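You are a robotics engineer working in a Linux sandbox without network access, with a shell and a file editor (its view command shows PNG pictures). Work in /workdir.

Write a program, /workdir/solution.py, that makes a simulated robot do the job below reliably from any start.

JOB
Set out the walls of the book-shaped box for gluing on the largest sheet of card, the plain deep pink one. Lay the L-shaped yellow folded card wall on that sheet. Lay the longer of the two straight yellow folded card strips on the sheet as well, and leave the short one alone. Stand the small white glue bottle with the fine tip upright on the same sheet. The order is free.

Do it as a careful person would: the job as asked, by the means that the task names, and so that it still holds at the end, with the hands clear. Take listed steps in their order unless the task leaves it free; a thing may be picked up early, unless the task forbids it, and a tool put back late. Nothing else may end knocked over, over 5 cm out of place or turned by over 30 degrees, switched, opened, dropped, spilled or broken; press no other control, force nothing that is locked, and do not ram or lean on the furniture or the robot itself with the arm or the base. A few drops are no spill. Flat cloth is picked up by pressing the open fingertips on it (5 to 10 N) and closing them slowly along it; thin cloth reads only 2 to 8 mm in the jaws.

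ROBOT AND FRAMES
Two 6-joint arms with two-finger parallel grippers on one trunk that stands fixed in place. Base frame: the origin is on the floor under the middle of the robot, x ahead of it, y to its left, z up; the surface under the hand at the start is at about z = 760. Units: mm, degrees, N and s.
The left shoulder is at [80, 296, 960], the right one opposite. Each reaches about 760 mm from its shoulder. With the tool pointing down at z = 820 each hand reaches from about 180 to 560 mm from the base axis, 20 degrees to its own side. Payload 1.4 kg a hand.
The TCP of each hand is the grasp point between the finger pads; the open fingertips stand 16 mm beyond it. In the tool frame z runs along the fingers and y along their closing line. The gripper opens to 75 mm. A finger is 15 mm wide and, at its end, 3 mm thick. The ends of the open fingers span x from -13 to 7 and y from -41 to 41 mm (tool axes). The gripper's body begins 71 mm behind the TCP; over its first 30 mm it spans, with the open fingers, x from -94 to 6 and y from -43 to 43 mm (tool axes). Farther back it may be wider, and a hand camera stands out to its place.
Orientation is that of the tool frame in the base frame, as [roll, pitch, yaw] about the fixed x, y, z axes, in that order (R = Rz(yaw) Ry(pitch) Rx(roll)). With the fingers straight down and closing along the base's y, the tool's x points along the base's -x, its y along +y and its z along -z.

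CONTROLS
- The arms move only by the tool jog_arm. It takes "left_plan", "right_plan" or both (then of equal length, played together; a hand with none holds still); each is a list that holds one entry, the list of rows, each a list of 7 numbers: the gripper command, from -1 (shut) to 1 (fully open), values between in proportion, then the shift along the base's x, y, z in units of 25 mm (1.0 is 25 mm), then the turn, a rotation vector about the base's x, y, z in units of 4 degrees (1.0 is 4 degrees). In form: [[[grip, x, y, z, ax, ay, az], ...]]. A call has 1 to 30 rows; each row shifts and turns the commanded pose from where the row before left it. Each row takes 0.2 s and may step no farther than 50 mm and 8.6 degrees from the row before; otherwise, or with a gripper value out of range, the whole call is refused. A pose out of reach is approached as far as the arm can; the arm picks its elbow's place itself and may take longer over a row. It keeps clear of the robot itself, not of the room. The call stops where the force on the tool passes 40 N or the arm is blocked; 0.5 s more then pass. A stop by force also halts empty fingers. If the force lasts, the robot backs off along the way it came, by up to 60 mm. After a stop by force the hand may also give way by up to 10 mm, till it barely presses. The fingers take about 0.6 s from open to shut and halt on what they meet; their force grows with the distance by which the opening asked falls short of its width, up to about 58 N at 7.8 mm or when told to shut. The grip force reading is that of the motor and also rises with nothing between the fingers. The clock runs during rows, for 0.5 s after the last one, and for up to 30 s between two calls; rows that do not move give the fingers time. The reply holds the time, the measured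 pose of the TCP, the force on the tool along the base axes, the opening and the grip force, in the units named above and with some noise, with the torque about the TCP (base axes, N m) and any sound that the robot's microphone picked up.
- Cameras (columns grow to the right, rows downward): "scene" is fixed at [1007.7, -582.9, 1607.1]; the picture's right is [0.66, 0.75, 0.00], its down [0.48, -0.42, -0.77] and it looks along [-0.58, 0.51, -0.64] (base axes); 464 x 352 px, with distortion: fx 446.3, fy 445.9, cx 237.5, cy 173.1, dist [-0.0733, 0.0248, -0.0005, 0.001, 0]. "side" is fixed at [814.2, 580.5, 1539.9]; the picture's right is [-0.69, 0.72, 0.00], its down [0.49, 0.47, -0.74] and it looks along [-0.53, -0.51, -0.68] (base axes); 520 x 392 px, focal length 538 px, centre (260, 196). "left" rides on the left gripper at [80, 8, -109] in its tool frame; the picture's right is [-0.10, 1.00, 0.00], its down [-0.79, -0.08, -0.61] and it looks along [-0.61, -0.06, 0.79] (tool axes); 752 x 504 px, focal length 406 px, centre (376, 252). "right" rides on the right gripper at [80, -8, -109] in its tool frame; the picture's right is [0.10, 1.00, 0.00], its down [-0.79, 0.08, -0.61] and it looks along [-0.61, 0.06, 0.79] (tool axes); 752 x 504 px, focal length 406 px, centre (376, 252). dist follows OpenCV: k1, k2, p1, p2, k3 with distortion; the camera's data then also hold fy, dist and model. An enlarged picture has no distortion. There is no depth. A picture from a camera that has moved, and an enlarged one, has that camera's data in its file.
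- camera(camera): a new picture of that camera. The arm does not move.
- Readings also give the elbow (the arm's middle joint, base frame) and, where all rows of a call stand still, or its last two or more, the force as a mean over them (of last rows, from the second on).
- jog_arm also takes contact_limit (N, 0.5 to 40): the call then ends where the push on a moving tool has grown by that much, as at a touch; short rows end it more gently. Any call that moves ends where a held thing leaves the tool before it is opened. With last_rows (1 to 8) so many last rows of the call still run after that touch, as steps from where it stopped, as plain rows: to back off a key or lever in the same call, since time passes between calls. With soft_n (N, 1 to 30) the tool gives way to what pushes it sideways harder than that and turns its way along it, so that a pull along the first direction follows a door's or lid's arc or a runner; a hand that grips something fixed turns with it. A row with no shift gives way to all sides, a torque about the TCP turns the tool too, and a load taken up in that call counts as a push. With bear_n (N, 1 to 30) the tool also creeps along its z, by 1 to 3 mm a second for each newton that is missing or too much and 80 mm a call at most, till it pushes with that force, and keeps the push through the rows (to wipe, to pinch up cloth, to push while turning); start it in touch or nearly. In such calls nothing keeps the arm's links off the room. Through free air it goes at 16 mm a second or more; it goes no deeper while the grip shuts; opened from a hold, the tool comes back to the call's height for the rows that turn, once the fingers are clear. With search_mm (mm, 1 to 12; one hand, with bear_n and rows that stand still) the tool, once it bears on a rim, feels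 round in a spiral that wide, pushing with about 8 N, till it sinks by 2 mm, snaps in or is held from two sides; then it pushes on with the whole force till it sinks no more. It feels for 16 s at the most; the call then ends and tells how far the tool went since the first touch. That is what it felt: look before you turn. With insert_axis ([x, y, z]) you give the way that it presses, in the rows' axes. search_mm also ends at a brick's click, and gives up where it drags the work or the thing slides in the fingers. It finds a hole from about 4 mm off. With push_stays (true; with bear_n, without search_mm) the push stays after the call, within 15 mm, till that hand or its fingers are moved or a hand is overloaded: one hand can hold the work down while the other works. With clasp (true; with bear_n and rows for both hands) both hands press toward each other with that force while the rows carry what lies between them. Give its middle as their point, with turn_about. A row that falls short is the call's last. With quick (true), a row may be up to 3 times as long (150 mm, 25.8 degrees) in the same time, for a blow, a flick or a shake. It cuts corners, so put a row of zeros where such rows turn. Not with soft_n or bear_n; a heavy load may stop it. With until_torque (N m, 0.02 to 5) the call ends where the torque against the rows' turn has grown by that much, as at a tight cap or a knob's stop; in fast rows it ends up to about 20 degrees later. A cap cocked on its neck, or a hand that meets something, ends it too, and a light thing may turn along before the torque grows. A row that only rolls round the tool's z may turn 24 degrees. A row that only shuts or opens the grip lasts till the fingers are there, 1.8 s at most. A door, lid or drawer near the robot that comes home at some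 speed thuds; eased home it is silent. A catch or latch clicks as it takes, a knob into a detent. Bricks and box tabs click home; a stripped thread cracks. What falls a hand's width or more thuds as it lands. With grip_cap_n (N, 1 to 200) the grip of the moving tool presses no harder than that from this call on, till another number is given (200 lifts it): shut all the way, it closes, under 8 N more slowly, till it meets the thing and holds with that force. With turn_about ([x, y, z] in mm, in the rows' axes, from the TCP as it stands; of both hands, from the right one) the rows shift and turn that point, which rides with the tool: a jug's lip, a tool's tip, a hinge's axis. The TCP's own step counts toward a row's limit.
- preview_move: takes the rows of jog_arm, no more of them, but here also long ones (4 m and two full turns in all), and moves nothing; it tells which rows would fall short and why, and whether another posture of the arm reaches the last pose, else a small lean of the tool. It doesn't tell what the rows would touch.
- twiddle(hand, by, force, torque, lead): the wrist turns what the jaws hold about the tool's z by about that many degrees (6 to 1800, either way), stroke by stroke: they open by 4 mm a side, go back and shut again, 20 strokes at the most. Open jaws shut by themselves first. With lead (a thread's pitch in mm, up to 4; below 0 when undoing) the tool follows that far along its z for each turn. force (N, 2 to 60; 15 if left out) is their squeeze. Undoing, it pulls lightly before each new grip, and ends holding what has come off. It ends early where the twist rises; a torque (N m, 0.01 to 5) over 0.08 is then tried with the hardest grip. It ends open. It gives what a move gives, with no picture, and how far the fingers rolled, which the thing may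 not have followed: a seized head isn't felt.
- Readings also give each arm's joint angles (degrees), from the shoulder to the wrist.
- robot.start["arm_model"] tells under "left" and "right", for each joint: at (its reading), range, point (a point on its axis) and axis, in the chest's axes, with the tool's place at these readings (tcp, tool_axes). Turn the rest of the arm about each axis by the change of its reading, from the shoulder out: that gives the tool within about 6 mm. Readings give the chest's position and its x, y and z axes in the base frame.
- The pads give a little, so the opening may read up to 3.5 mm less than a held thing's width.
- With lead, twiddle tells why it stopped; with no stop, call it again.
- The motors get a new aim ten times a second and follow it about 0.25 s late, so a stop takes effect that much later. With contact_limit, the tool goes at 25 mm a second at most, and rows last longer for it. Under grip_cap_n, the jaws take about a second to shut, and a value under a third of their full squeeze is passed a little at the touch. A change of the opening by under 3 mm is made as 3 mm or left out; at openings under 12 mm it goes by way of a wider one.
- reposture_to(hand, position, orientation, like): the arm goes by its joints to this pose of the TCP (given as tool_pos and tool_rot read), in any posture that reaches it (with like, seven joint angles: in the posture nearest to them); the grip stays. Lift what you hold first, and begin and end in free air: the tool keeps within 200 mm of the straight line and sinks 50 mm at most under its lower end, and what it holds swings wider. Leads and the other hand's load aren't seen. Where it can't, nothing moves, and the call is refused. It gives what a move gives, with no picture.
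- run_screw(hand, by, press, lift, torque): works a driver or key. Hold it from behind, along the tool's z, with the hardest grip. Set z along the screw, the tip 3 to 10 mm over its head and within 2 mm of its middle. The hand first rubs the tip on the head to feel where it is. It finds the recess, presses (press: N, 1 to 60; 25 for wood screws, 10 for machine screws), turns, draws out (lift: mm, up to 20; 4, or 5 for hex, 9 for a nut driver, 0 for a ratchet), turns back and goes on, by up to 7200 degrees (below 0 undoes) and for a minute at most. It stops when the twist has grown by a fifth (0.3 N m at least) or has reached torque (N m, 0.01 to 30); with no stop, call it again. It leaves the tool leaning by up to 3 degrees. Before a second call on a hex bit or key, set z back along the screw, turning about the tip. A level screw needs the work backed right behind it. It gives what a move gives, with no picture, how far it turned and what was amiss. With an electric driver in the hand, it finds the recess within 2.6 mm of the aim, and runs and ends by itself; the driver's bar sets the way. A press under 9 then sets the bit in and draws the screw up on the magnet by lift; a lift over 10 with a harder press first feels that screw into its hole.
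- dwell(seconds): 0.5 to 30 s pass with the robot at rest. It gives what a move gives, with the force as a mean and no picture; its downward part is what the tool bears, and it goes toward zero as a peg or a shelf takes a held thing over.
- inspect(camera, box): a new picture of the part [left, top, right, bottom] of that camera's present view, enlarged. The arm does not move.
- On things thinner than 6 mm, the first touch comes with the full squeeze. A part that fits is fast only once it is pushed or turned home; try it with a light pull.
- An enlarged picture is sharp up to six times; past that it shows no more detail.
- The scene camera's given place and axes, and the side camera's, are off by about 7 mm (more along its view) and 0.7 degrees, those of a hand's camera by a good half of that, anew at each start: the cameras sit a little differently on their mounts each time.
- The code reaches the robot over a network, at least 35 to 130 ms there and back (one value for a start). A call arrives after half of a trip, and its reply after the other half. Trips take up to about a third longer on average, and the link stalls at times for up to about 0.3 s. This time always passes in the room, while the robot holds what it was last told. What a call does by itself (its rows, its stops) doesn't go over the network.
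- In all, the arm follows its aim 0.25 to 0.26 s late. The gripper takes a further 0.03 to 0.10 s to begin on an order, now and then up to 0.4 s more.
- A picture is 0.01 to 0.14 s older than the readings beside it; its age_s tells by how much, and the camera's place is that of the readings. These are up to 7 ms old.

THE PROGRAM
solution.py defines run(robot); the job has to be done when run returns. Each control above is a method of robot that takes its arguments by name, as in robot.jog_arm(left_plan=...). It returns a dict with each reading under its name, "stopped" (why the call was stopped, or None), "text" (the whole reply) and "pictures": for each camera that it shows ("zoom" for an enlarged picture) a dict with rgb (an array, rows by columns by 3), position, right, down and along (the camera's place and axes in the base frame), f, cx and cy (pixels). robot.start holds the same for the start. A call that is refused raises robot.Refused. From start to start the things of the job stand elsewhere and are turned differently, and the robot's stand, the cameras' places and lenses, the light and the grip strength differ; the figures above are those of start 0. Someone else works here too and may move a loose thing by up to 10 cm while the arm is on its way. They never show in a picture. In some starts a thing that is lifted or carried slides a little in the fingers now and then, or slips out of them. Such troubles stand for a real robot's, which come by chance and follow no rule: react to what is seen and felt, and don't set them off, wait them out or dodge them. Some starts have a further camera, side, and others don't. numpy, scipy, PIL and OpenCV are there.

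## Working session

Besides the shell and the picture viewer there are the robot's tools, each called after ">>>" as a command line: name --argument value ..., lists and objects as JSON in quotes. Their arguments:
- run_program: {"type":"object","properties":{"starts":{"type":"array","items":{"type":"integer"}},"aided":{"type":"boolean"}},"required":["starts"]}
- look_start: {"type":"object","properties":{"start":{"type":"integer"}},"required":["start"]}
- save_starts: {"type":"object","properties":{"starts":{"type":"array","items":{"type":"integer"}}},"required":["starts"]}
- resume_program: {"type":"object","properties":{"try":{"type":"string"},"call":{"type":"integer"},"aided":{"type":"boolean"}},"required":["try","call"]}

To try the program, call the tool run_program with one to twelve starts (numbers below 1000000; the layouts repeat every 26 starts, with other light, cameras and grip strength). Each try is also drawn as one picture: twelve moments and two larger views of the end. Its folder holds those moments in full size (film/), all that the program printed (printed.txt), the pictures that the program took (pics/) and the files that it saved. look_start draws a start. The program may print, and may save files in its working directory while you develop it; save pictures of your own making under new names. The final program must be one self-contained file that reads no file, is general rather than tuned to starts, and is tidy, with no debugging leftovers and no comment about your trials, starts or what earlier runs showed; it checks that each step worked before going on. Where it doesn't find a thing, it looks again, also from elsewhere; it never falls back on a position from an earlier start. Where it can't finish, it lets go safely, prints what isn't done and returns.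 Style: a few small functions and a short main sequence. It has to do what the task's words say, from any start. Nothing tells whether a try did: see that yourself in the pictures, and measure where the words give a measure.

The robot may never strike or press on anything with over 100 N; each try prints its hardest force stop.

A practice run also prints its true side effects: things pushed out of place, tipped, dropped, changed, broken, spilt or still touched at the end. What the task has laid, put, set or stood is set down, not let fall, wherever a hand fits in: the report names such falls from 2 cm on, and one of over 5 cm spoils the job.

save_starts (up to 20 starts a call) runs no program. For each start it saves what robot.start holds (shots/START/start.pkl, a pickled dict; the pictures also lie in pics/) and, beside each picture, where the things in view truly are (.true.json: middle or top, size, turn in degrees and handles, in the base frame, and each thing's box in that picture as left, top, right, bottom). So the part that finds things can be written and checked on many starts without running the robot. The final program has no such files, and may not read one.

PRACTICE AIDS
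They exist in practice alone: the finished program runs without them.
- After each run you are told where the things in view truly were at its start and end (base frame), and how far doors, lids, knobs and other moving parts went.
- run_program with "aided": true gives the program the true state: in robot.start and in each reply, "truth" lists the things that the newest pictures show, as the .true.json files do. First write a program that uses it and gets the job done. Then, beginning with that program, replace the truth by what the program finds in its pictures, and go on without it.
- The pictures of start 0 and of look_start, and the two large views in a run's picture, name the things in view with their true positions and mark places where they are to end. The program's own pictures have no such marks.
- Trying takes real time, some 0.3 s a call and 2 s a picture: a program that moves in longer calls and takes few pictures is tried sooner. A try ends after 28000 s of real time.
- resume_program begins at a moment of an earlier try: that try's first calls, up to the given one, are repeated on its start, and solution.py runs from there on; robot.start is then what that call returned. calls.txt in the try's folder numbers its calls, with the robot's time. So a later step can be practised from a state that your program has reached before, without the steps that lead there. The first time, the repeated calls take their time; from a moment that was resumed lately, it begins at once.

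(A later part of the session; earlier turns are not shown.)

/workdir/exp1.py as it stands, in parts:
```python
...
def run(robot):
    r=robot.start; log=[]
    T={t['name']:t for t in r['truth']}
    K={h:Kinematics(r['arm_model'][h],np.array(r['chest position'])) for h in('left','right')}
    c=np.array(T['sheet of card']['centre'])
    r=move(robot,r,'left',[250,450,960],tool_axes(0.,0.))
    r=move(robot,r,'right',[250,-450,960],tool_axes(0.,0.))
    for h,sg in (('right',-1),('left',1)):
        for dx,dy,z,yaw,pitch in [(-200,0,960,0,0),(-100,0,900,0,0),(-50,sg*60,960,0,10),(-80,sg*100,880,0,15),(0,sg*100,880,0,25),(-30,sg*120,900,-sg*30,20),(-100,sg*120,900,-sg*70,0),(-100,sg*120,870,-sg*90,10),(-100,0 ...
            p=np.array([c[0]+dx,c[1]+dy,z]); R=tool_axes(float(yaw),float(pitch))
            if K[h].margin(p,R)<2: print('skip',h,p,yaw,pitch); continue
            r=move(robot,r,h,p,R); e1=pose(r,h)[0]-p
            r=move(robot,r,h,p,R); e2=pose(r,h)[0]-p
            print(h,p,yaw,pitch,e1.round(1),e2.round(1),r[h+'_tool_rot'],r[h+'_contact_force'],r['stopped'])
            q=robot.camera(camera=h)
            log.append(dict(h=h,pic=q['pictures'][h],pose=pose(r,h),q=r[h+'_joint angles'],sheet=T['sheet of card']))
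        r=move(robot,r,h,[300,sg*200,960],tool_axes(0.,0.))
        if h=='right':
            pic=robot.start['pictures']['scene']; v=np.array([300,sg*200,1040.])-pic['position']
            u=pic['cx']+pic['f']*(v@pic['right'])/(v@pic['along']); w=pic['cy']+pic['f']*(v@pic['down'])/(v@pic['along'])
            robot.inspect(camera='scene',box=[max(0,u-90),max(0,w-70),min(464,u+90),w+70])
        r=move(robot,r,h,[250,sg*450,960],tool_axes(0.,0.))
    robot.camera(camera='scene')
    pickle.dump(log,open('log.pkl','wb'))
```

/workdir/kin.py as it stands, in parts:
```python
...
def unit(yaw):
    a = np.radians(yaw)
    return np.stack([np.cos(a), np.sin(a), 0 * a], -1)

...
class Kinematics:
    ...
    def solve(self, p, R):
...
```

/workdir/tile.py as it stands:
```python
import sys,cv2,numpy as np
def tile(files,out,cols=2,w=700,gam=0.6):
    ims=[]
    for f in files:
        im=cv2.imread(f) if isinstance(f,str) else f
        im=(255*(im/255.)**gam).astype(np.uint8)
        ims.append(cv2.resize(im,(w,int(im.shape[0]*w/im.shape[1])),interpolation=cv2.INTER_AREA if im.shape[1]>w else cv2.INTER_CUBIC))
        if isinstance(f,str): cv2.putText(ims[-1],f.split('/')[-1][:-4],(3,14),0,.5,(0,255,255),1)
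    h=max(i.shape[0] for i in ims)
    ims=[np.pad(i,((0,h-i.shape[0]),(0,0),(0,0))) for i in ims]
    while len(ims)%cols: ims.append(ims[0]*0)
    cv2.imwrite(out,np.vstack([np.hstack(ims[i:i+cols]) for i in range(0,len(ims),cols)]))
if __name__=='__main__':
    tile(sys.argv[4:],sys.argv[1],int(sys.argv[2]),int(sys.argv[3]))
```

>>> run_program --starts '[1,21]' --aided true

```text
start 1: the program ran to its end; ended at 66 s after 59 calls; force stops 0; side effects: none; picture: runs/005_start1/film.png
truly, at the start (base frame, mm): folded card corner middle [322.0, 117.0, 769.0], turned 25.0 degrees; sheet of card middle [530.0, -50.0, 762.0], turned 0.0 degrees; long folded card strip middle [356.0, -87.0, 768.0], turned 0.0 degrees; fine-tip glue bottle middle [338.0, -161.0, 801.0], turned -10.0 degrees; yellow fold middle [292.0, 37.0, 805.0], turned to 0.0 degrees (shut -9.0, open 23.0); yellow fold middle [294.0, 36.0, 797.0], turned to 0.0 degrees (shut -7.0, open 15.0); yellow fold middle [271.0, 86.0, 794.0], turned to 0.0 degrees (shut -9.0, open 23.0); yellow fold middle [271.0, 86.0, 788.0], turned to 0.0 degrees (shut -7.0, open 15.0); yellow fold middle [294.0, 35.0, 788.0], turned to 0.0 degrees (shut -6.0, open 14.0); yellow fold middle [271.0, 85.0, 782.0], turned to 0.0 degrees (shut -6.0, open 14.0); yellow fold middle [295.0, 35.0, 781.0], turned to 0.0 degrees (shut -6.0, open 12.0); yellow fold middle [272.0, 85.0, 777.0], turned to 0.0 degrees (shut -6.0, open 12.0); yellow fold middle [295.0, 35.0, 774.0], turned to 0.0 degrees (shut -5.0, open 11.0); yellow fold middle [272.0, 85.0, 771.0], turned to 0.0 degrees (shut -5.0, open 11.0); yellow fold middle [295.0, 35.0, 768.0], turned to 0.0 degrees (shut -5.0, open 9.0);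 yellow fold middle [272.0, 85.0, 767.0], turned to 0.0 degrees (shut -5.0, open 9.0)
truly, at the end (base frame, mm): folded card corner middle [322.0, 117.0, 769.0], turned 25.0 degrees; sheet of card middle [530.0, -50.0, 762.0], turned 0.0 degrees; long folded card strip middle [356.0, -87.0, 768.0], turned 0.0 degrees; fine-tip glue bottle middle [338.0, -161.0, 801.0], turned -10.0 degrees; short folded card strip middle [250.0, 550.0, 765.0], turned -90.0 degrees; yellow fold middle [236.0, 550.0, 765.0], turned to 0.0 degrees (shut -67.0, open 109.0); yellow fold middle [265.0, 550.0, 765.0], turned to -0.0 degrees (shut -67.0, open 109.0); yellow fold middle [279.0, 550.0, 765.0], turned to 0.0 degrees (shut -67.0, open 109.0); yellow fold middle [327.0, 209.0, 801.0], turned to 0.0 degrees (shut -8.0, open 21.0); card blank middle [475.0, -410.0, 760.0], turned -88.0 degrees; yellow fold middle [328.0, 209.0, 793.0], turned to 0.0 degrees (shut -6.0, open 14.0); yellow fold middle [293.0, 194.0, 791.0], turned to 0.0 degrees (shut -8.0, open 21.0); yellow fold middle [329.0, 210.0, 778.0], turned to 0.0 degrees (shut -5.0, open 10.0); yellow fold middle [294.0, 195.0, 786.0], turned to 0.0 degrees (shut -6.0, open 14.0); yellow fold middle [294.0, 195.0, 775.0], turned to 0.0 degrees (shut -5.0, open 10.0); yellow fold middle [330.0, 210.0, 767.0], turned to 0.0 degrees (shut -4.0, open 7.0)
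truly, parts that move: yellow fold turns from -9 (shut) to 23 (open) degrees: 0 at the start, 0 to 0 on the way, 0 at the end; yellow fold turns from -7 (shut) to 15 (open) degrees: 0 at the start, 0 to 0 on the way, 0 at the end; yellow fold turns from -9 (shut) to 23 (open) degrees: 0 at the start, 0 to 0 on the way, 0 at the end; yellow fold turns from -7 (shut) to 15 (open) degrees: 0 at the start, 0 to 0 on the way, 0 at the end; yellow fold turns from -6 (shut) to 14 (open) degrees: 0 at the start, 0 to 0 on the way, 0 at the end; yellow fold turns from -6 (shut) to 14 (open) degrees: 0 at the start, 0 to 0 on the way, 0 at the end; yellow fold turns from -6 (shut) to 12 (open) degrees: 0 at the start, 0 to 0 on the way, 0 at the end; yellow fold turns from -6 (shut) to 12 (open) degrees: 0 at the start, 0 to 0 on the way, 0 at the end
right [330. -50. 960.] 0 0 [ 3.1 -1.3  2.6] [-0.1 -0.8 -0.6] [180.0, -0.1, 179.9] [-6.2, -6.2, -3.0] None
right [430. -50. 900.] 0 0 [-0.8  3.  -2.2] [4.5 3.7 2.3] [179.4, 1.0, -179.6] [-10.6, -4.7, -2.7] None
right [ 480. -110.  960.] 0 10 [10.3  3.3 -7.6] [12.1  3.8 -0.6] [179.1, 12.7, 179.8] [9.9, 5.1, 0.1] None
right [ 450. -150.  880.] 0 15 [-24.3  -9.7   4.5] [-2.4 -2.1 -1.8] [-179.5, 14.9, -179.8] [4.7, 2.1, 0.4] None
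right [ 530. -150.  880.] 0 25 [-2.6  0.6  6.1] [1.  0.6 0.4] [179.7, 25.2, 179.9] [-10.9, -2.5, -0.4] None
right [ 500. -170.  900.] 30 20 [ 2.5 -1.  -9.4] [ 1.6 -0.2  2. ] [-179.7, 20.4, -149.8] [6.2, 2.1, -1.1] None
right [ 430. -170.  900.] 70 0 [1.2 0.4 6.4] [-1.3 -1.   3. ] [179.9, 0.3, -110.1] [-0.8, -0.7, 1.7] None
right [ 430. -170.  870.] 90 10 [-2.  -0.5 -7.3] [-0.7 -0.1 -0.6] [-179.8, 9.8, -89.7] [0.6, 0.9, -0.8] None
right [430. -50. 830.] 0 30 [-1.3 -1.9  5.7] [ 0.5 -0.2 -0.3] [-179.7, 30.2, -179.9] [-3.9, -3.3, -0.4] None
right [390. -50. 830.] 0 0 [1.  2.5 1.2] [1.3 1.4 0.3] [-180.0, 0.2, 179.8] [1.8, 1.5, 0.5] None
skip left [330. -50. 960.] 0 0
skip left [430. -50. 900.] 0 0
skip left [480.  10. 960.] 0 10
left [450.  50. 880.] 0 15 [-0.6 -1.4  2.8] [ 0.4 -0.1  1.3] [-179.8, 15.2, -180.0] [-7.9, 6.1, -1.0] None
left [530.  50. 880.] 0 25 [-2.9 -1.  -1.1] [ 2.1 -1.   0.9] [179.9, 25.3, 179.8] [-11.4, 7.0, -1.8] None
left [500.  70. 900.] -30 20 [ 1.9 -0.3 -9.3] [-1.3  1.5 -1.5] [-179.9, 19.6, 150.0] [-2.4, 0.8, -1.5] None
left [430.  70. 900.] -70 0 [ 0.8  0.4 10.1] [ 0.5 -0.1  2.6] [179.9, 0.1, 109.8] [2.2, -1.7, 1.8] None
left [430.  70. 870.] -90 10 [ -2.3   0.  -10.5] [-1.5  0.9 -3.1] [-179.6, 9.6, 89.8] [-2.3, 0.5, -2.5] None
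left [430. -50. 830.] 0 30 [ 3.4 -2.  11.3] [ 1.3 -0.5  1.9] [179.8, 30.7, -179.7] [0.9, -0.2, 1.6] None
left [390. -50. 830.] 0 0 [-2.3  0.  -1.1] [-0.2 -1.5 -0.1] [-179.8, -0.1, 179.9] [-7.7, 6.2, -0.5] None

start 21: the program ran to its end; ended at 71 s after 59 calls; force stops 0; side effects: none; picture: runs/005_start21/film.png
truly, at the start (base frame, mm): folded card corner middle [339.0, 109.0, 769.0], turned -1.0 degrees; sheet of card middle [530.0, -50.0, 762.0], turned 0.0 degrees; long folded card strip middle [356.0, -87.0, 768.0], turned 0.0 degrees; fine-tip glue bottle middle [258.0, -146.0, 801.0], turned 146.0 degrees; yellow fold middle [277.0, 50.0, 805.0], turned to 0.0 degrees (shut -9.0, open 23.0); yellow fold middle [279.0, 104.0, 794.0], turned to 0.0 degrees (shut -9.0, open 23.0); yellow fold middle [350.0, -107.0, 767.0], turned to -0.0 degrees (shut -41.0, open 135.0); yellow fold middle [357.0, -102.0, 768.0], turned to -0.0 degrees (shut -43.0, open 133.0); yellow fold middle [280.0, 103.0, 788.0], turned to 0.0 degrees (shut -7.0, open 15.0); yellow fold middle [356.0, -97.0, 768.0], turned to -0.0 degrees (shut -45.0, open 131.0); yellow fold middle [278.0, 48.0, 797.0], turned to 0.0 degrees (shut -7.0, open 15.0); yellow fold middle [356.0, -92.0, 768.0], turned to -0.5 degrees (shut -47.0, open 129.0); yellow fold middle [280.0, 103.0, 782.0], turned to 0.0 degrees (shut -6.0, open 14.0); yellow fold middle [356.0, -82.0, 768.0], turned to -0.0 degrees (shut -49.0, open 127.0); yellow fold middle [356.0, -76.0, 768.0], turned to -1.7 degrees (shut -51.0, open 125.0); yellow fold middle [278.0, 48.0, 788.0], turned to 0.0 degrees (shut -6.0, open 14.0)
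truly, at the end (base frame, mm): folded card corner middle [339.0, 109.0, 769.0], turned -1.0 degrees; sheet of card middle [530.0, -50.0, 762.0], turned 0.0 degrees; long folded card strip middle [356.0, -87.0, 768.0], turned 0.0 degrees; fine-tip glue bottle middle [258.0, -146.0, 801.0], turned 146.0 degrees; yellow fold middle [250.0, 493.0, 765.0], turned to 0.0 degrees (shut -40.0, open 40.0); yellow fold middle [236.0, 493.0, 765.0], turned to 0.0 degrees (shut -40.0, open 40.0); yellow fold middle [264.0, 493.0, 765.0], turned to 0.0 degrees (shut -40.0, open 40.0); short folded card strip middle [250.0, 550.0, 765.0], turned -90.0 degrees; yellow fold middle [236.0, 550.0, 765.0], turned to 0.0 degrees (shut -67.0, open 109.0); yellow fold middle [265.0, 550.0, 765.0], turned to -0.0 degrees (shut -67.0, open 109.0); yellow fold middle [279.0, 550.0, 765.0], turned to 0.0 degrees (shut -67.0, open 109.0); card blank middle [475.0, -410.0, 760.0], turned -88.0 degrees; yellow fold middle [309.0, 193.0, 782.0], turned to 0.0 degrees (shut -5.0, open 16.0); yellow fold middle [310.0, 193.0, 775.0], turned to 0.0 degrees (shut -6.0, open 12.0); yellow fold middle [346.0, 191.0, 791.0], turned to 0.0 degrees (shut -8.0, open 21.0); yellow fold middle [310.0, 193.0, 768.0], turned to 0.0 degrees (shut -4.0, open 7.0)
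truly, parts that move: yellow fold turns from -9 (shut) to 23 (open) degrees: 0 at the start, 0 to 0 on the way, 0 at the end; yellow fold turns from -9 (shut) to 23 (open) degrees: 0 at the start, 0 to 0 on the way, 0 at the end; yellow fold turns from -41 (shut) to 135 (open) degrees: -0 at the start, -0 to -0 on the way, -0 at the end; yellow fold turns from -43 (shut) to 133 (open) degrees: -0 at the start, -0 to -0 on the way, -0 at the end; yellow fold turns from -7 (shut) to 15 (open) degrees: 0 at the start, 0 to 0 on the way, 0 at the end; yellow fold turns from -45 (shut) to 131 (open) degrees: -0 at the start, -0 to -0 on the way, -0 at the end; yellow fold turns from -7 (shut) to 15 (open) degrees: 0 at the start, 0 to 0 on the way, 0 at the end; yellow fold turns from -47 (shut) to 129 (open) degrees: -0.5 at the start, -0.5 to -0.5 on the way, -0.5 at the end
right [330. -50. 960.] 0 0 [-0.4 -0.4  4.7] [ 0.6 -0.3 -0.3] [-179.8, 0.1, 179.8] [-3.7, -3.2, -2.5] None
right [430. -50. 900.] 0 0 [-0.3  1.5  3.1] [0.9 0.4 0.1] [-180.0, 0.1, -179.7] [6.7, 4.8, 2.4] None
right [ 480. -110.  960.] 0 10 [-0.3 -0.7 -9.7] [ 0.6 -0.7 -2.9] [-180.0, 9.6, -179.8] [5.5, 2.7, -1.2] None
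right [ 450. -150.  880.] 0 15 [0.1 2.3 5.6] [-0.6 -0.5  3.2] [180.0, 15.5, -179.8] [3.0, 2.8, 1.9] None
right [ 530. -150.  880.] 0 25 [-2.5 -0.6  1.1] [ 1.8 -0.1  1.7] [-180.0, 25.4, -179.8] [1.5, 1.0, 1.9] None
right [ 500. -170.  900.] 30 20 [ 1.1  0.5 -9.6] [-2.1 -1.4 -4.3] [179.7, 19.1, -150.2] [-0.2, 0.3, -2.4] None
right [ 430. -170.  900.] 70 0 [3.8 0.3 6.4] [-0.8  0.2  3. ] [-179.9, -0.1, -109.4] [1.2, 1.4, 1.1] None
right [ 430. -170.  870.] 90 10 [-2.1  0.2 -3.8] [-0.5 -1.6 -2.1] [179.8, 9.9, -89.9] [1.9, 2.3, -1.6] None
right [430. -50. 830.] 0 30 [ 0.4 -0.1  7.9] [0.7 0.4 2. ] [-179.7, 30.2, -179.7] [-1.4, -1.5, 1.7] None
right [390. -50. 830.] 0 0 [-1.1  1.  -1. ] [ 0.3 -0.3 -1.3] [179.9, 0.1, 179.8] [-6.2, -3.6, -0.5] None
skip left [330. -50. 960.] 0 0
skip left [430. -50. 900.] 0 0
skip left [480.  10. 960.] 0 10
left [450.  50. 880.] 0 15 [0.4 1.3 2.4] [ 2.3 -0.4  0.9] [-179.9, 15.2, 179.8] [-2.1, 2.2, 0.0] None
left [530.  50. 880.] 0 25 [-2.9 -1.5 -0.1] [ 2.1 -1.2 -0.3] [-180.0, 25.3, -179.9] [-3.4, 1.4, -0.1] None
left [500.  70. 900.] -30 20 [ 0.6  0.9 -9.2] [-1.1  0.8 -1.5] [179.7, 19.7, 149.9] [5.3, -2.9, -0.4] None
left [430.  70. 900.] -70 0 [ 2.6  0.2 11.2] [-0.5 -0.3  3.4] [180.0, 0.1, 109.8] [-0.7, -0.6, 1.4] None
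left [430.  70. 870.] -90 10 [ -2.    0.2 -11.8] [-0.1  0.1  1.3] [179.5, 9.9, 89.9] [7.8, -4.2, -0.4] None
left [430. -50. 830.] 0 30 [1.7 0.  7.4] [ 1.6 -1.4  5.3] [-179.5, 30.8, -179.8] [2.2, -1.7, 1.7] None
left [390. -50. 830.] 0 0 [-2.9  0.1 -5.1] [ 0.4  0.9 -1.4] [180.0, -0.5, -179.9] [-10.0, 9.4, -0.6] None
```

```bash
cd /workdir; cat > t.py <<'E'
from kin import *
import pickle,cv2,sys
from scipy.optimize import least_squares
np.set_printoptions(precision=1,suppress=True,linewidth=200)
def edges(rgb):
    f=cv2.GaussianBlur(rgb,(0,0),1).astype(float)
    r,g,b=f[...,0],f[...,1],f[...,2]
    pink=((r-g)/(r+10)>0.28)&(b>g*0.95)&(r>110)
    pink=cv2.morphologyEx(pink.astype(np.uint8),cv2.MORPH_OPEN,np.ones((5,5)))
    ok=(f.min(-1)>60)&((r-g)/(r+10)<0.12)&(b>0.8*g)
    near=cv2.dilate(ok.astype(np.uint8),np.ones((5,5)))
    e=(pink>0)&(cv2.erode(pink,np.ones((3,3)))==0)&(near>0)
    v,u=np.nonzero(e); return u,v
for run in sys.argv[1:]:
  for L in pickle.load(open(f'runs/{run}/log.pkl','rb')):
    p=L['pic']; u,v=edges(p['rgb']); C=np.array([p['right'],p['down'],p['along']]).T
    rays=np.stack([(u-p['cx'])/p['f'],(v-p['cy'])/p['f'],1+0*u],-1)@C.T
    tcp,R=L['pose']; c=np.array(L['sheet']['centre'])
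    def res(x):
        dR=Rotation.from_rotvec(x[3:],degrees=True).as_matrix()
        o=tcp+x[:3]+dR@(p['position']-tcp); d=rays@dR.T
        t=(762-o[2])/d[:,2]; q=o+d*t[:,None]-c
        s=np.maximum(abs(q[:,0])-105,abs(q[:,1])-148.5)*p['f']/t
        return np.r_[s,x[:3]/10,x[3:]/4]
    x=np.zeros(6)
    for fs in (20,4,1): s=least_squares(res,x,loss='cauchy',f_scale=fs); x=s.x
    print(L['h'],tcp,np.array(L['q'])[[0,1,3,4,5,6]],len(u),'dp',x[:3],'dr',x[3:],'tool',x[:3]@R,x[3:]@R,'res %.2f'%np.median(abs(s.fun)))
E
python3 t.py 005_start1 005_start21; ls runs/005_start1/pics; python3 tile.py v/a.png 2 600 runs/005_start1/pics/*zoom.png runs/005_start21/pics/*zoom.png runs/005_start1/pics/009_right.png runs/005_start1/pics/005_right.png
```

```text
right [329.9 -50.8 959.4] [38.4 29.3 72.4 78.5 89.9 38.5] 719 dp [ 7.3 -7.4 -9.5] dr [-2.7  2.8  3.3] tool [-7.3 -7.4  9.5] [ 2.7  2.8 -3.3] res 0.39
right [434.5 -46.3 902.3] [31.2 54.1 43.2 81.5 90.  30.8] 1125 dp [  4.4  -5.9 -10.6] dr [-2.2  3.1  3.7] tool [-4.2 -6.1 10.6] [ 2.1  3.1 -3.7] res 0.35
right [ 492.1 -106.2  959.4] [23.6 49.8 37.1 81.1 94.3 23.3] 838 dp [  4.4  -3.1 -12.8] dr [-2.3  3.4  3.7] tool [-1.5 -3.3 13.4] [ 1.5  3.4 -4. ] res 0.45
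right [ 447.6 -152.1  878.2] [21.1 30.5 88.3 47.4 95.7 20.2] 785 dp [ 4.5 -3.4 -9.2] dr [-2.4  4.3  3.6] tool [-2.  -3.4 10.1] [ 1.4  4.2 -4.1] res 0.40
right [ 531.  -149.4  880.4] [18.8 39.2 75.5 41.2 97.6 17.2] 830 dp [78.6 98.8 47.3] dr [-24.3  39.4 -11. ] tool [-91.1  99.   -8.9] [26.8 39.4 -0.2] res 0.39
right [ 501.6 -170.2  902. ] [ 16.   34.2  77.6  48.2  85.4 -13.3] 1121 dp [  3.5   1.3 -11.6] dr [-2.4  3.8  3.7] tool [ 0.6 -0.6 12.2] [-1.1  4.5 -3.6] res 0.43
right [ 428.7 -171.   903. ] [ 23.8  34.4  77.2  68.2  89.7 -46.1] 858 dp [ 1.5 -1.7 -7.7] dr [-1.9  4.1  3.4] tool [ 1.1 -2.   7.7] [-3.2  3.2 -3.4] res 0.34
right [ 429.3 -170.1  869.4] [ 21.5  29.6  91.4  55.2  80.9 -68.6] 522 dp [-1.7  1.3 -9. ] dr [-2.3  3.6  3.9] tool [0.2 1.8 9.1] [-4.3  2.2 -3.2] res 0.32
right [430.5 -50.2 829.7] [ 37.7  31.7 101.   22.8 108.1  33.7] 1056 dp [ 10.5 -11.4 -13.3] dr [-4.6  3.3  3.4] tool [ -2.3 -11.3  16.8] [ 2.2  3.3 -5.3] res 0.53
right [391.3 -48.6 830.3] [33.9 45.8 74.8 59.2 90.1 34.1] 435 dp [ 5.7 -6.3 -6.8] dr [-2.5  3.6  3.7] tool [-5.7 -6.2  6.8] [ 2.5  3.6 -3.7] res 0.38
left [450.4  49.9 881.3] [32.7 41.7 69.3 56.1 98.  31.7] 1115 dp [-4.8  5.6  1.6] dr [ 1.1 -0.2 -3. ] tool [ 4.2  5.6 -2.8] [-0.3 -0.1  3.2] res 0.29
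left [532.1  49.  880.9] [ 29.7  51.7  53.3  52.7 102.2  27.1] 713 dp [-6.3  2.7  1.4] dr [ 1.7  0.6 -2.9] tool [ 5.1  2.7 -4. ] [-0.3  0.6  3.4] res 0.40
left [498.7  71.5 898.5] [27.4 44.  62.1 54.3 89.1 -2.4] 1065 dp [-5.1  4.4  1.1] dr [ 1.3 -0.5 -2.9] tool [ 5.9  1.3 -3.3] [-0.3  0.2  3.2] res 0.41
left [430.5  69.9 902.6] [ 35.2  48.8  52.9  78.1  90.  -35. ] 1040 dp [-0.4  5.5  2.2] dr [ 0.2 -0.2 -2.9] tool [ 5.3  1.5 -2.2] [-0.2  0.1  2.9] res 0.34
left [428.5  70.9 866.9] [ 33.5  40.   75.2  59.8  81.7 -56.4] 894 dp [0.5 4.1 1.2] dr [ 0.4 -0.4 -3.1] tool [ 3.8  0.4 -1.9] [0.1 0.4 3.1] res 0.33
left [431.3 -50.5 831.9] [ 47.3  46.2  75.2  36.9 112.3  43.3] 1205 dp [-4.6  6.9 -0.9] dr [ 2.3  0.  -3. ] tool [ 4.4  6.9 -1.5] [-0.5  0.   3.7] res 0.48
left [389.8 -51.5 829.9] [43.2 65.8 37.6 76.6 89.8 43.1] 569 dp [-3.8  3.7  2. ] dr [ 0.9 -0.3 -3.3] tool [ 3.8  3.7 -2. ] [-0.9 -0.3  3.3] res 0.33
right [330.6 -50.3 959.7] [38.5 29.5 71.9 78.6 90.2 38.7] 592 dp [-7.8  8.6  4.6] dr [ 1.4 -1.5 -2.4] tool [ 7.9  8.6 -4.7] [-1.4 -1.5  2.4] res 0.32
right [430.9 -49.6 900.1] [31.1 53.9 44.2 81.8 90.  30.9] 966 dp [-6.3  5.9  4.3] dr [ 1.5 -1.5 -2.1] tool [ 6.3  5.9 -4.3] [-1.5 -1.6  2.1] res 0.30
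right [ 480.6 -110.7  957.1] [23.5 50.2 36.9 84.2 93.8 23. ] 826 dp [-7.1  7.4  6.2] dr [ 1.6 -1.5 -2. ] tool [ 6.   7.4 -7.3] [-1.3 -1.5  2.2] res 0.41
right [ 449.4 -150.5  883.2] [21.1 30.  88.  47.5 95.5 20.2] 1082 dp [-7.4  5.8  6.8] dr [ 2.  -1.7 -1.6] tool [ 5.3  5.9 -8.6] [-1.5 -1.7  2.1] res 0.34
right [ 531.8 -150.1  881.7] [18.8 39.1 75.3 41.4 97.8 16.9] 730 dp [-8.3  6.2  7.5] dr [ 2.2 -1.5 -1.3] tool [  4.2   6.2 -10.3] [-1.4 -1.5  2.1] res 0.41
right [ 497.9 -171.4  895.7] [ 15.9  35.   77.6  48.9  85.2 -13.2] 1139 dp [-8.9  2.3  7.2] dr [ 1.9 -1.  -1.5] tool [ 3.9  6.5 -8.9] [-0.7 -1.8  1.8] res 0.45
right [ 429.2 -169.8  903. ] [ 24.2  34.7  76.7  68.5  90.2 -46.4] 1090 dp [-8.  -1.1  6.1] dr [ 1.6 -0.9 -2.3] tool [ 3.7  7.1 -6.2] [ 0.3 -1.8  2.3] res 0.36
right [ 429.5 -171.6  867.9] [ 21.2  29.9  91.3  55.4  80.7 -68.7] 1001 dp [-7.4 -3.3  6.5] dr [ 1.2 -0.6 -1.9] tool [ 2.1  7.4 -7. ] [ 0.9 -1.3  1.8] res 0.34
right [430.7 -49.6 832. ] [ 37.7  31.5 100.6  23.2 108.1  33.6] 1211 dp [-8.9  4.1  4.6] dr [ 2.7 -1.2 -1. ] tool [ 5.4  4.1 -8.5] [-1.8 -1.2  2.2] res 0.45
right [390.3 -50.3 828.7] [33.7 45.6 75.7 58.6 90.  33.9] 754 dp [-5.8  4.7  4.2] dr [ 1.7 -1.6 -2. ] tool [ 5.8  4.7 -4.2] [-1.7 -1.6  2. ] res 0.27
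left [452.3  49.6 880.9] [32.6 42.2 68.5 56.3 97.9 31.5] 883 dp [ 4.4 -1.3 -6.3] dr [-1.3 -0.8  0.4] tool [-2.6 -1.3  7.2] [ 1.1 -0.9 -0.7] res 0.35
left [532.1  48.8 879.7] [ 29.7  51.6  53.6  52.5 102.2  27.3] 707 dp [ 6.  -3.4 -3.4] dr [-1.1 -0.   0.1] tool [-3.9 -3.4  5.7] [ 1.  -0.  -0.6] res 0.39
left [498.9  70.8 898.5] [27.6 44.1 61.9 54.3 89.5 -2.3] 1079 dp [ 1.9 -5.2 -5.9] dr [-1.1 -0.8  0.1] tool [-2.  -3.6  7. ] [ 0.5 -1.3 -0.3] res 0.45
left [429.5  69.7 903.4] [ 35.2  48.7  52.9  78.3  90.  -35. ] 1210 dp [-1.5 -4.9 -8.7] dr [-1.2 -0.4  0.7] tool [-4.1 -3.1  8.7] [ 0.  -1.3 -0.7] res 0.36
left [429.9  70.1 871.3] [ 33.6  39.3  75.5  59.3  82.  -56.1] 875 dp [-4.3 -7.1 -8. ] dr [-1.  -0.5  0.2] tool [-5.6 -4.4  9.1] [-0.5 -1.  -0.2] res 0.35
left [431.6 -51.4 835.3] [ 47.2  45.6  75.6  36.4 111.7  42.9] 1368 dp [ 6.6 -1.  -5.8] dr [-1.1 -0.5 -0. ] tool [-2.7 -0.9  8.3] [ 1.  -0.5 -0.5] res 0.43
left [390.4 -49.1 828.6] [42.9 66.  37.5 76.9 89.7 43. ] 752 dp [  2.5  -2.3 -10.2] dr [-1.3 -0.8  0.2] tool [-2.6 -2.3 10.1] [ 1.3 -0.8 -0.2] res 0.34
000_left.json
000_left.png
000_right.json
000_right.png
000_scene.json
000_scene.png
000_side.json
000_side.png
006_right.json
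006_right.png
010_right.json
010_right.png
013_right.json
013_right.png
017_right.json
017_right.png
020_right.json
020_right.png
023_right.json
023_right.png
027_right.json
027_right.png
030_right.json
030_right.png
034_right.json
034_right.png
037_right.json
037_right.png
040_zoom.json
040_zoom.png
045_left.json
045_left.png
048_left.json
048_left.png
052_left.json
052_left.png
055_left.json
055_left.png
059_left.json
059_left.png
062_left.json
062_left.png
066_left.json
066_left.png
070_scene.json
070_scene.png[ WARN:0@0.032] global loadsave.cpp:275 findDecoder imread_('runs/005_start1/pics/009_right.png'): can't open/read file: check file path/integrity
Traceback (most recent call last):
  File "/workdir/tile.py", line 14, in <module>
    tile(sys.argv[4:],sys.argv[1],int(sys.argv[2]),int(sys.argv[3]))
    ~~~~^^^^^^^^^^^^^^^^^^^^^^^^^^^^^^^^^^^^^^^^^^^^^^^^^^^^^^^^^^^^
  File "/workdir/tile.py", line 6, in tile
    im=(255*(im/255.)**gam).astype(np.uint8)
             ~~^~~~~
TypeError: unsupported operand type(s) for /: 'NoneType' and 'float'
```

View /workdir/v/a.png

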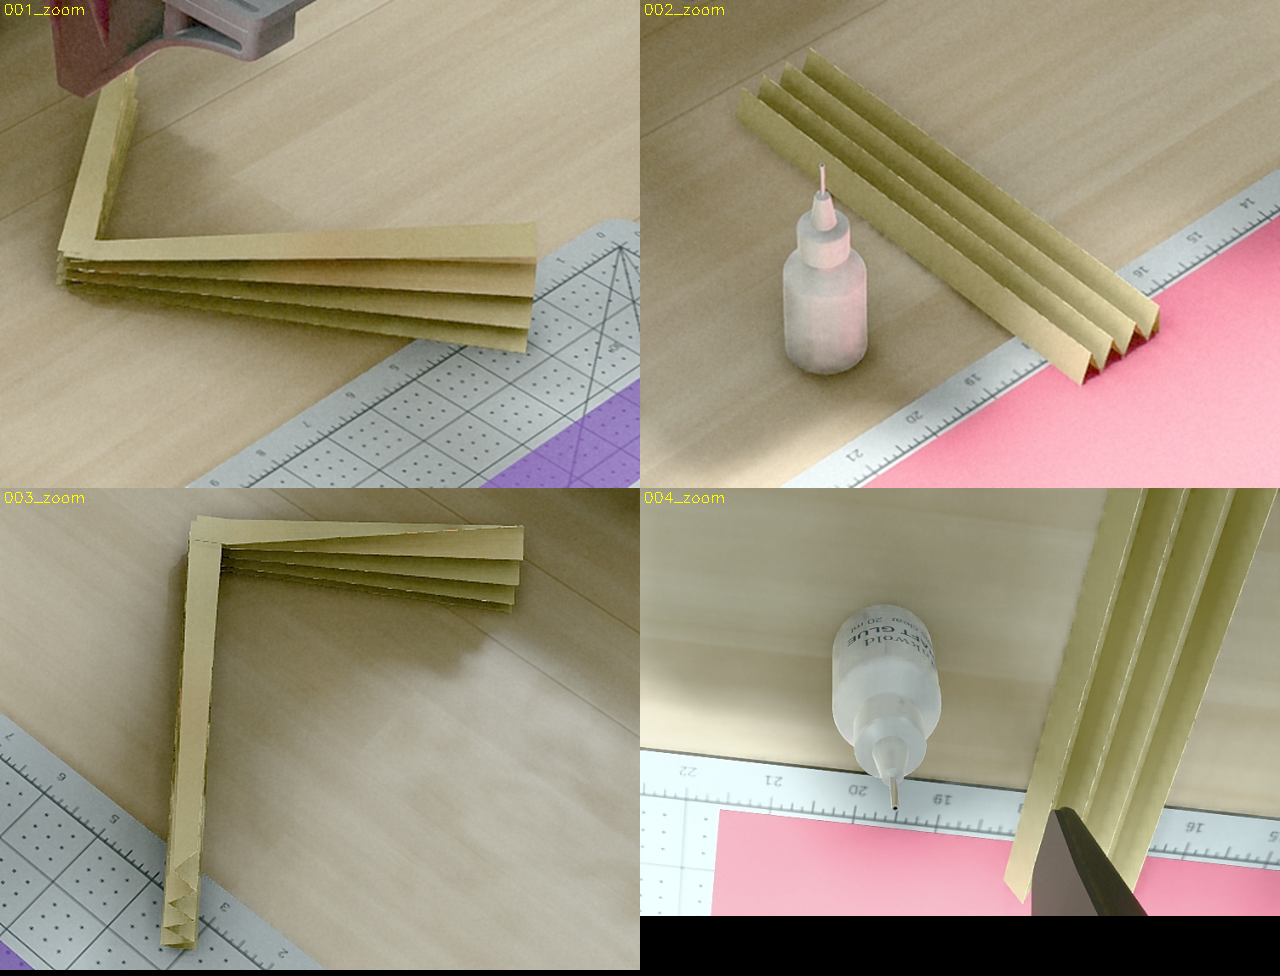

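```bash
cd /workdir; cat > t2.py <<'E'
from kin import *
import pickle,cv2,sys
from scipy.optimize import least_squares
sys.argv=sys.argv[:1]
from t import edges
d=pickle.load(open('shots/0/start.pkl','rb'))
K={h:Kinematics(d['arm_model'][h],np.array(d['chest position'])) for h in('left','right')}
def rot(v): return Rotation.from_rotvec(v,degrees=True).as_matrix()
def true_pose(k,p,R,x,sag):
    raw,(s,e,w4,w),_=k.solve(p,R); side=unit(raw[0]+90); out=unit(raw[0])
    a5=np.cross(w-w4,side); a5/=np.linalg.norm(a5)
    pts=[k.base,s,e,w4,w,w]; ax=[np.array([0,0,1.]),side,side,side,a5,R[:,2]]
    com=w+60*R[:,2]
    dq=x[:6].copy()
    for i in (1,2,3,4): dq[i]+=sag[i-1]*(np.cross(com-pts[i],[0,0,-1])@ax[i])/300
    for i in range(5,-1,-1):
        Q=rot(ax[i]*dq[i]); p=pts[i]+Q@(p-pts[i]); R=Q@R
    return p,R
for run in ('005_start1','005_start21'):
 for h in K:
  V=[L for L in pickle.load(open(f'runs/{run}/log.pkl','rb')) if L['h']==h]
  for L in V:
    p=L['pic']; u,v=edges(p['rgb']); u,v=u[::4],v[::4]; C=np.array([p['right'],p['down'],p['along']]).T; tcp,R=L['pose']
    L['rays']=np.stack([(u-p['cx'])/p['f'],(v-p['cy'])/p['f'],1+0*u],-1)@C.T@R; L['o']=(p['position']-tcp)@R
  for usesag in (0,1):
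    def parts(x):
      out=[]
      for L in V:
        p,R=true_pose(K[h],*L['pose'],x,x[12:]*usesag)
        o=p+R@(L['o']+x[6:9]); d=L['rays']@(R@rot(x[9:12])).T
        t=(762-o[2])/d[:,2]; q=o+d*t[:,None]-L['sheet']['centre']
        out.append(np.maximum(abs(q[:,0])-105,abs(q[:,1])-148.5))
      return out
    res=lambda x: np.r_[np.concatenate(parts(x))/3,x[:6]/2,x[6:9]/3,x[9:12]/.4,x[12:]/1]
    x=np.zeros(16)
    for fs in (10,2,.7): x=least_squares(res,x,loss='cauchy',f_scale=fs).x
    print(run,h,usesag,'dq',x[:6],'cam',x[6:9],x[9:12],'sag',x[12:],'res mm',np.array([np.percentile(abs(r),75) for r in parts(x)]))
    print('     tcp err',[ (true_pose(K[h],*L['pose'],x,x[12:]*usesag)[0]-L['pose'][0]) for L in V[::3]])
E
python3 t2.py;  python3 tile.py v/a.png 2 600 runs/005_start1/pics/*zoom.png runs/005_start21/pics/*zoom.png runs/005_start1/pics/034_right.png runs/005_start1/pics/020_right.png
```

```text
005_start1 left 0 dq [ 0.   0.7 -0.2  0.2  0.3  3.1] cam [ 2.5  0.7 -8.2] [ 0.2 -0.2  0. ] sag [0. 0. 0. 0.] res mm [0.9 2.3 1.4 1.1 0.6 1.7 1.2]
     tcp err [array([-0.5,  3.9, -5.1]), array([ 1.9,  2.2, -4.5]), array([-0.8,  4.5, -5.4])]
005_start1 left 1 dq [-0.1 -0.9  3.6  0.5  0.6  2.9] cam [ 3.4  0.3 -1.3] [ 0.2 -0.5  0. ] sag [ 0.7 -4.6  8.3  5.3] res mm [0.8 2.7 1.3 1.1 0.6 1.1 1.1]
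     tcp err [array([-2.3,  4. ,  1.2]), array([1.3, 2.1, 0.1]), array([-1. ,  4. , -1.3])]
005_start1 right 0 dq [-0.4  2.8 -1.8  2.7 -0.9 -3.8] cam [-11.9   6.7  -5.9] [-0.2  1.1 -0. ] sag [0. 0. 0. 0.] res mm [1.8 1.7 3.3 4.  3.4 2.1 3.9 1.6 9.2 2.8]
     tcp err [array([-0.2, -9.4, -8.4]), array([ -3.8,  -9.9, -11.4]), array([-0.7, -7.9, -9. ]), array([ -3.7, -11.6, -11. ])]
005_start1 right 1 dq [-0.3  6.6 -3.9  4.  -0.8 -4. ] cam [-7.8  3.1 -0.6] [-0.6  0.5 -0.1] sag [-2.  -0.1  4.6 -6.3] res mm [1.9 1.1 5.1 2.  5.5 2.6 2.7 0.6 1.7 3. ]
     tcp err [array([ 2.4, -7. , -6.9]), array([-1. , -9. , -9.1]), array([ 3.1, -6. , -7.3]), array([-0. , -8.9, -8.6])]
005_start21 left 0 dq [-0.  -0.9  1.1 -0.9 -0.6 -0.4] cam [-1.9  0.2 11.2] [ 0.2 -0.4 -0. ] sag [0. 0. 0. 0.] res mm [3.3 0.8 1.2 0.8 1.5 1.  1.3]
     tcp err [array([-1.5, -1.6,  2. ]), array([-1.4, -1.6,  1.4]), array([-0.6, -2.3,  2.7])]
005_start21 left 1 dq [-0.1 -4.3  6.2 -1.4 -0.3 -0.6] cam [-2.2 -0.6 15. ] [ 0.3 -0.6 -0. ] sag [ 1.7 -5.   7.6  4.8] res mm [0.9 1.2 0.8 0.8 1.3 0.8 0.7]
     tcp err [array([-3. , -0.5,  5.6]), array([-1.6, -0.8,  3.5]), array([-0.3, -1.8,  3.1])]
005_start21 right 0 dq [ 0.2 -1.2  0.9 -0.8  0.6  2. ] cam [ 7.6  0.1 -1.4] [-0.6 -0.8  0.1] sag [0. 0. 0. 0.] res mm [1.6 2.1 1.3 2.9 1.3 1.2 1.  2.4 1.1 1.9]
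     tcp err [array([-1.9,  3.6,  3.6]), array([-0.8,  4.4,  4.4]), array([-2.2,  3.3,  3.4]), array([-0.7,  4.6,  4.7])]
005_start21 right 1 dq [ 0.1 -4.6  5.2 -1.7  0.6  2. ] cam [5.6 1.  0.3] [-0.5 -0.4  0. ] sag [ 1.6 -3.4  3.7  3.3] res mm [0.8 0.8 0.7 0.9 0.8 0.9 0.7 0.7 1.  1. ]
     tcp err [array([-3.2,  1.8,  5.3]), array([-3.1,  3. ,  7. ]), array([-4.1,  1.8,  4.9]), array([-2.5,  2.6,  5.6])]
```

View /workdir/v/a.png

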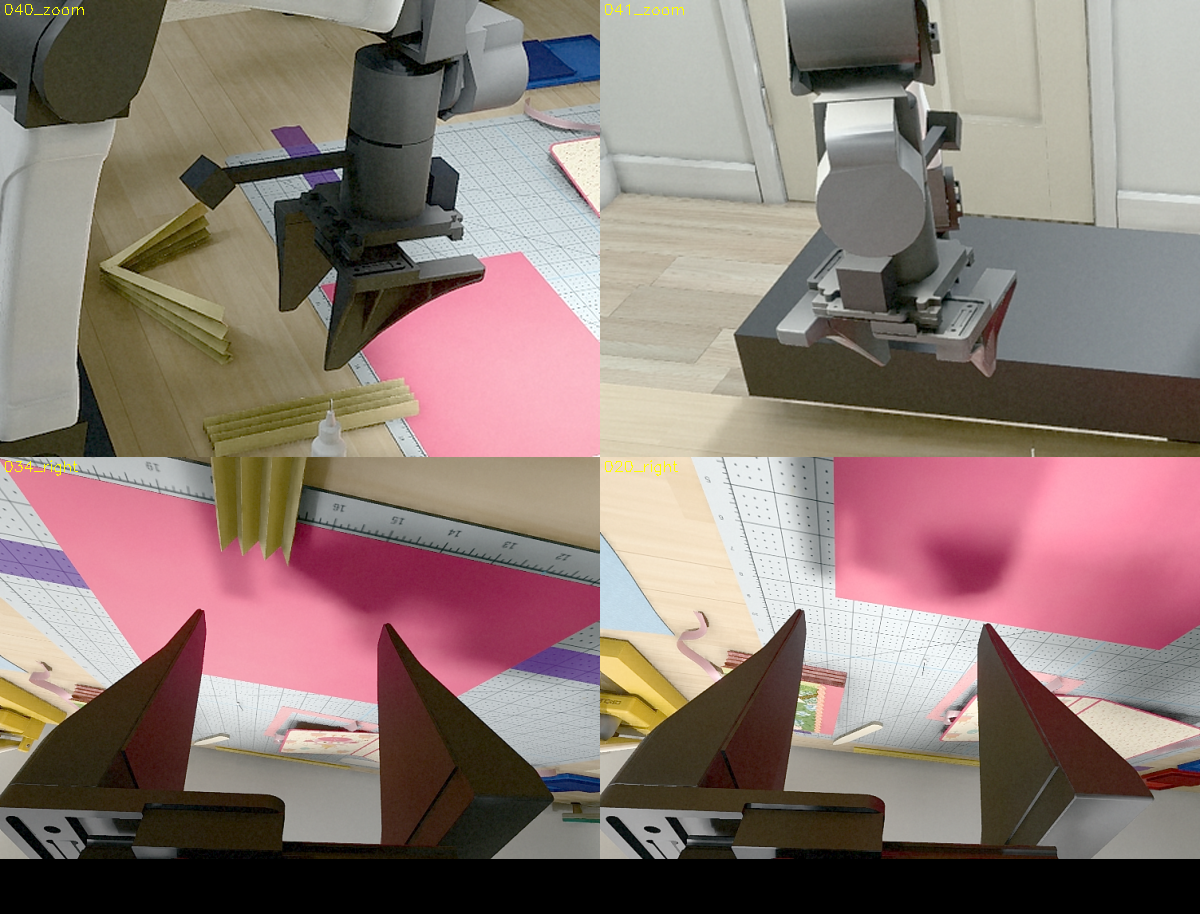

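```bash
cd /workdir; cat > t.py <<'E'
import pickle,cv2,numpy as np
from tile import tile
for s in range(40):
    d=pickle.load(open(f'shots/{s}/start.pkl','rb'))
    if s%8==0: print(s,[(c,p['rgb'].shape,round(p['f']),'dist' in p) for c,p in d['pictures'].items()])
ims=[]
for s,c in [(0,'right'),(0,'scene'),(13,'left'),(11,'side'),(19,'right'),(16,'scene')]:
    d=pickle.load(open(f'shots/{s}/start.pkl','rb')); im=d['pictures'][c]['rgb']
    f=cv2.GaussianBlur(im.astype(np.float32),(0,0),1.2); r,g,b=f[...,0],f[...,1],f[...,2]
    hue=np.degrees(np.arctan2(1.732*(g-b),2*r-g-b)); sat=1-f.min(-1)/(f.max(-1)+1)
    cm=lambda a,lo,hi: cv2.applyColorMap(np.clip((a-lo)/(hi-lo)*255,0,255).astype(np.uint8),cv2.COLORMAP_JET)
    ims+=[(255*(im[...,::-1]/255.)**.6).astype(np.uint8),cm(hue,25,70),cm(sat,0,1)]
tile(ims,'v/a.png',3,400,1)
E
python3 t.py
```

```text
0 [('scene', (352, 464, 3), 446, True), ('right', (504, 752, 3), 406, False), ('left', (504, 752, 3), 406, False), ('side', (392, 520, 3), 538, False)]
8 [('scene', (352, 464, 3), 380, True), ('right', (504, 752, 3), 406, False), ('left', (504, 752, 3), 406, False), ('side', (392, 520, 3), 538, False)]
16 [('scene', (352, 464, 3), 360, True), ('right', (504, 752, 3), 406, False), ('left', (504, 752, 3), 406, False), ('side', (392, 520, 3), 475, False)]
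24 [('scene', (352, 464, 3), 446, True), ('right', (504, 752, 3), 406, False), ('left', (504, 752, 3), 406, False), ('side', (392, 520, 3), 424, False)]
32 [('scene', (352, 464, 3), 437, True), ('right', (504, 752, 3), 406, False), ('left', (504, 752, 3), 406, False), ('side', (392, 520, 3), 538, False)]
```

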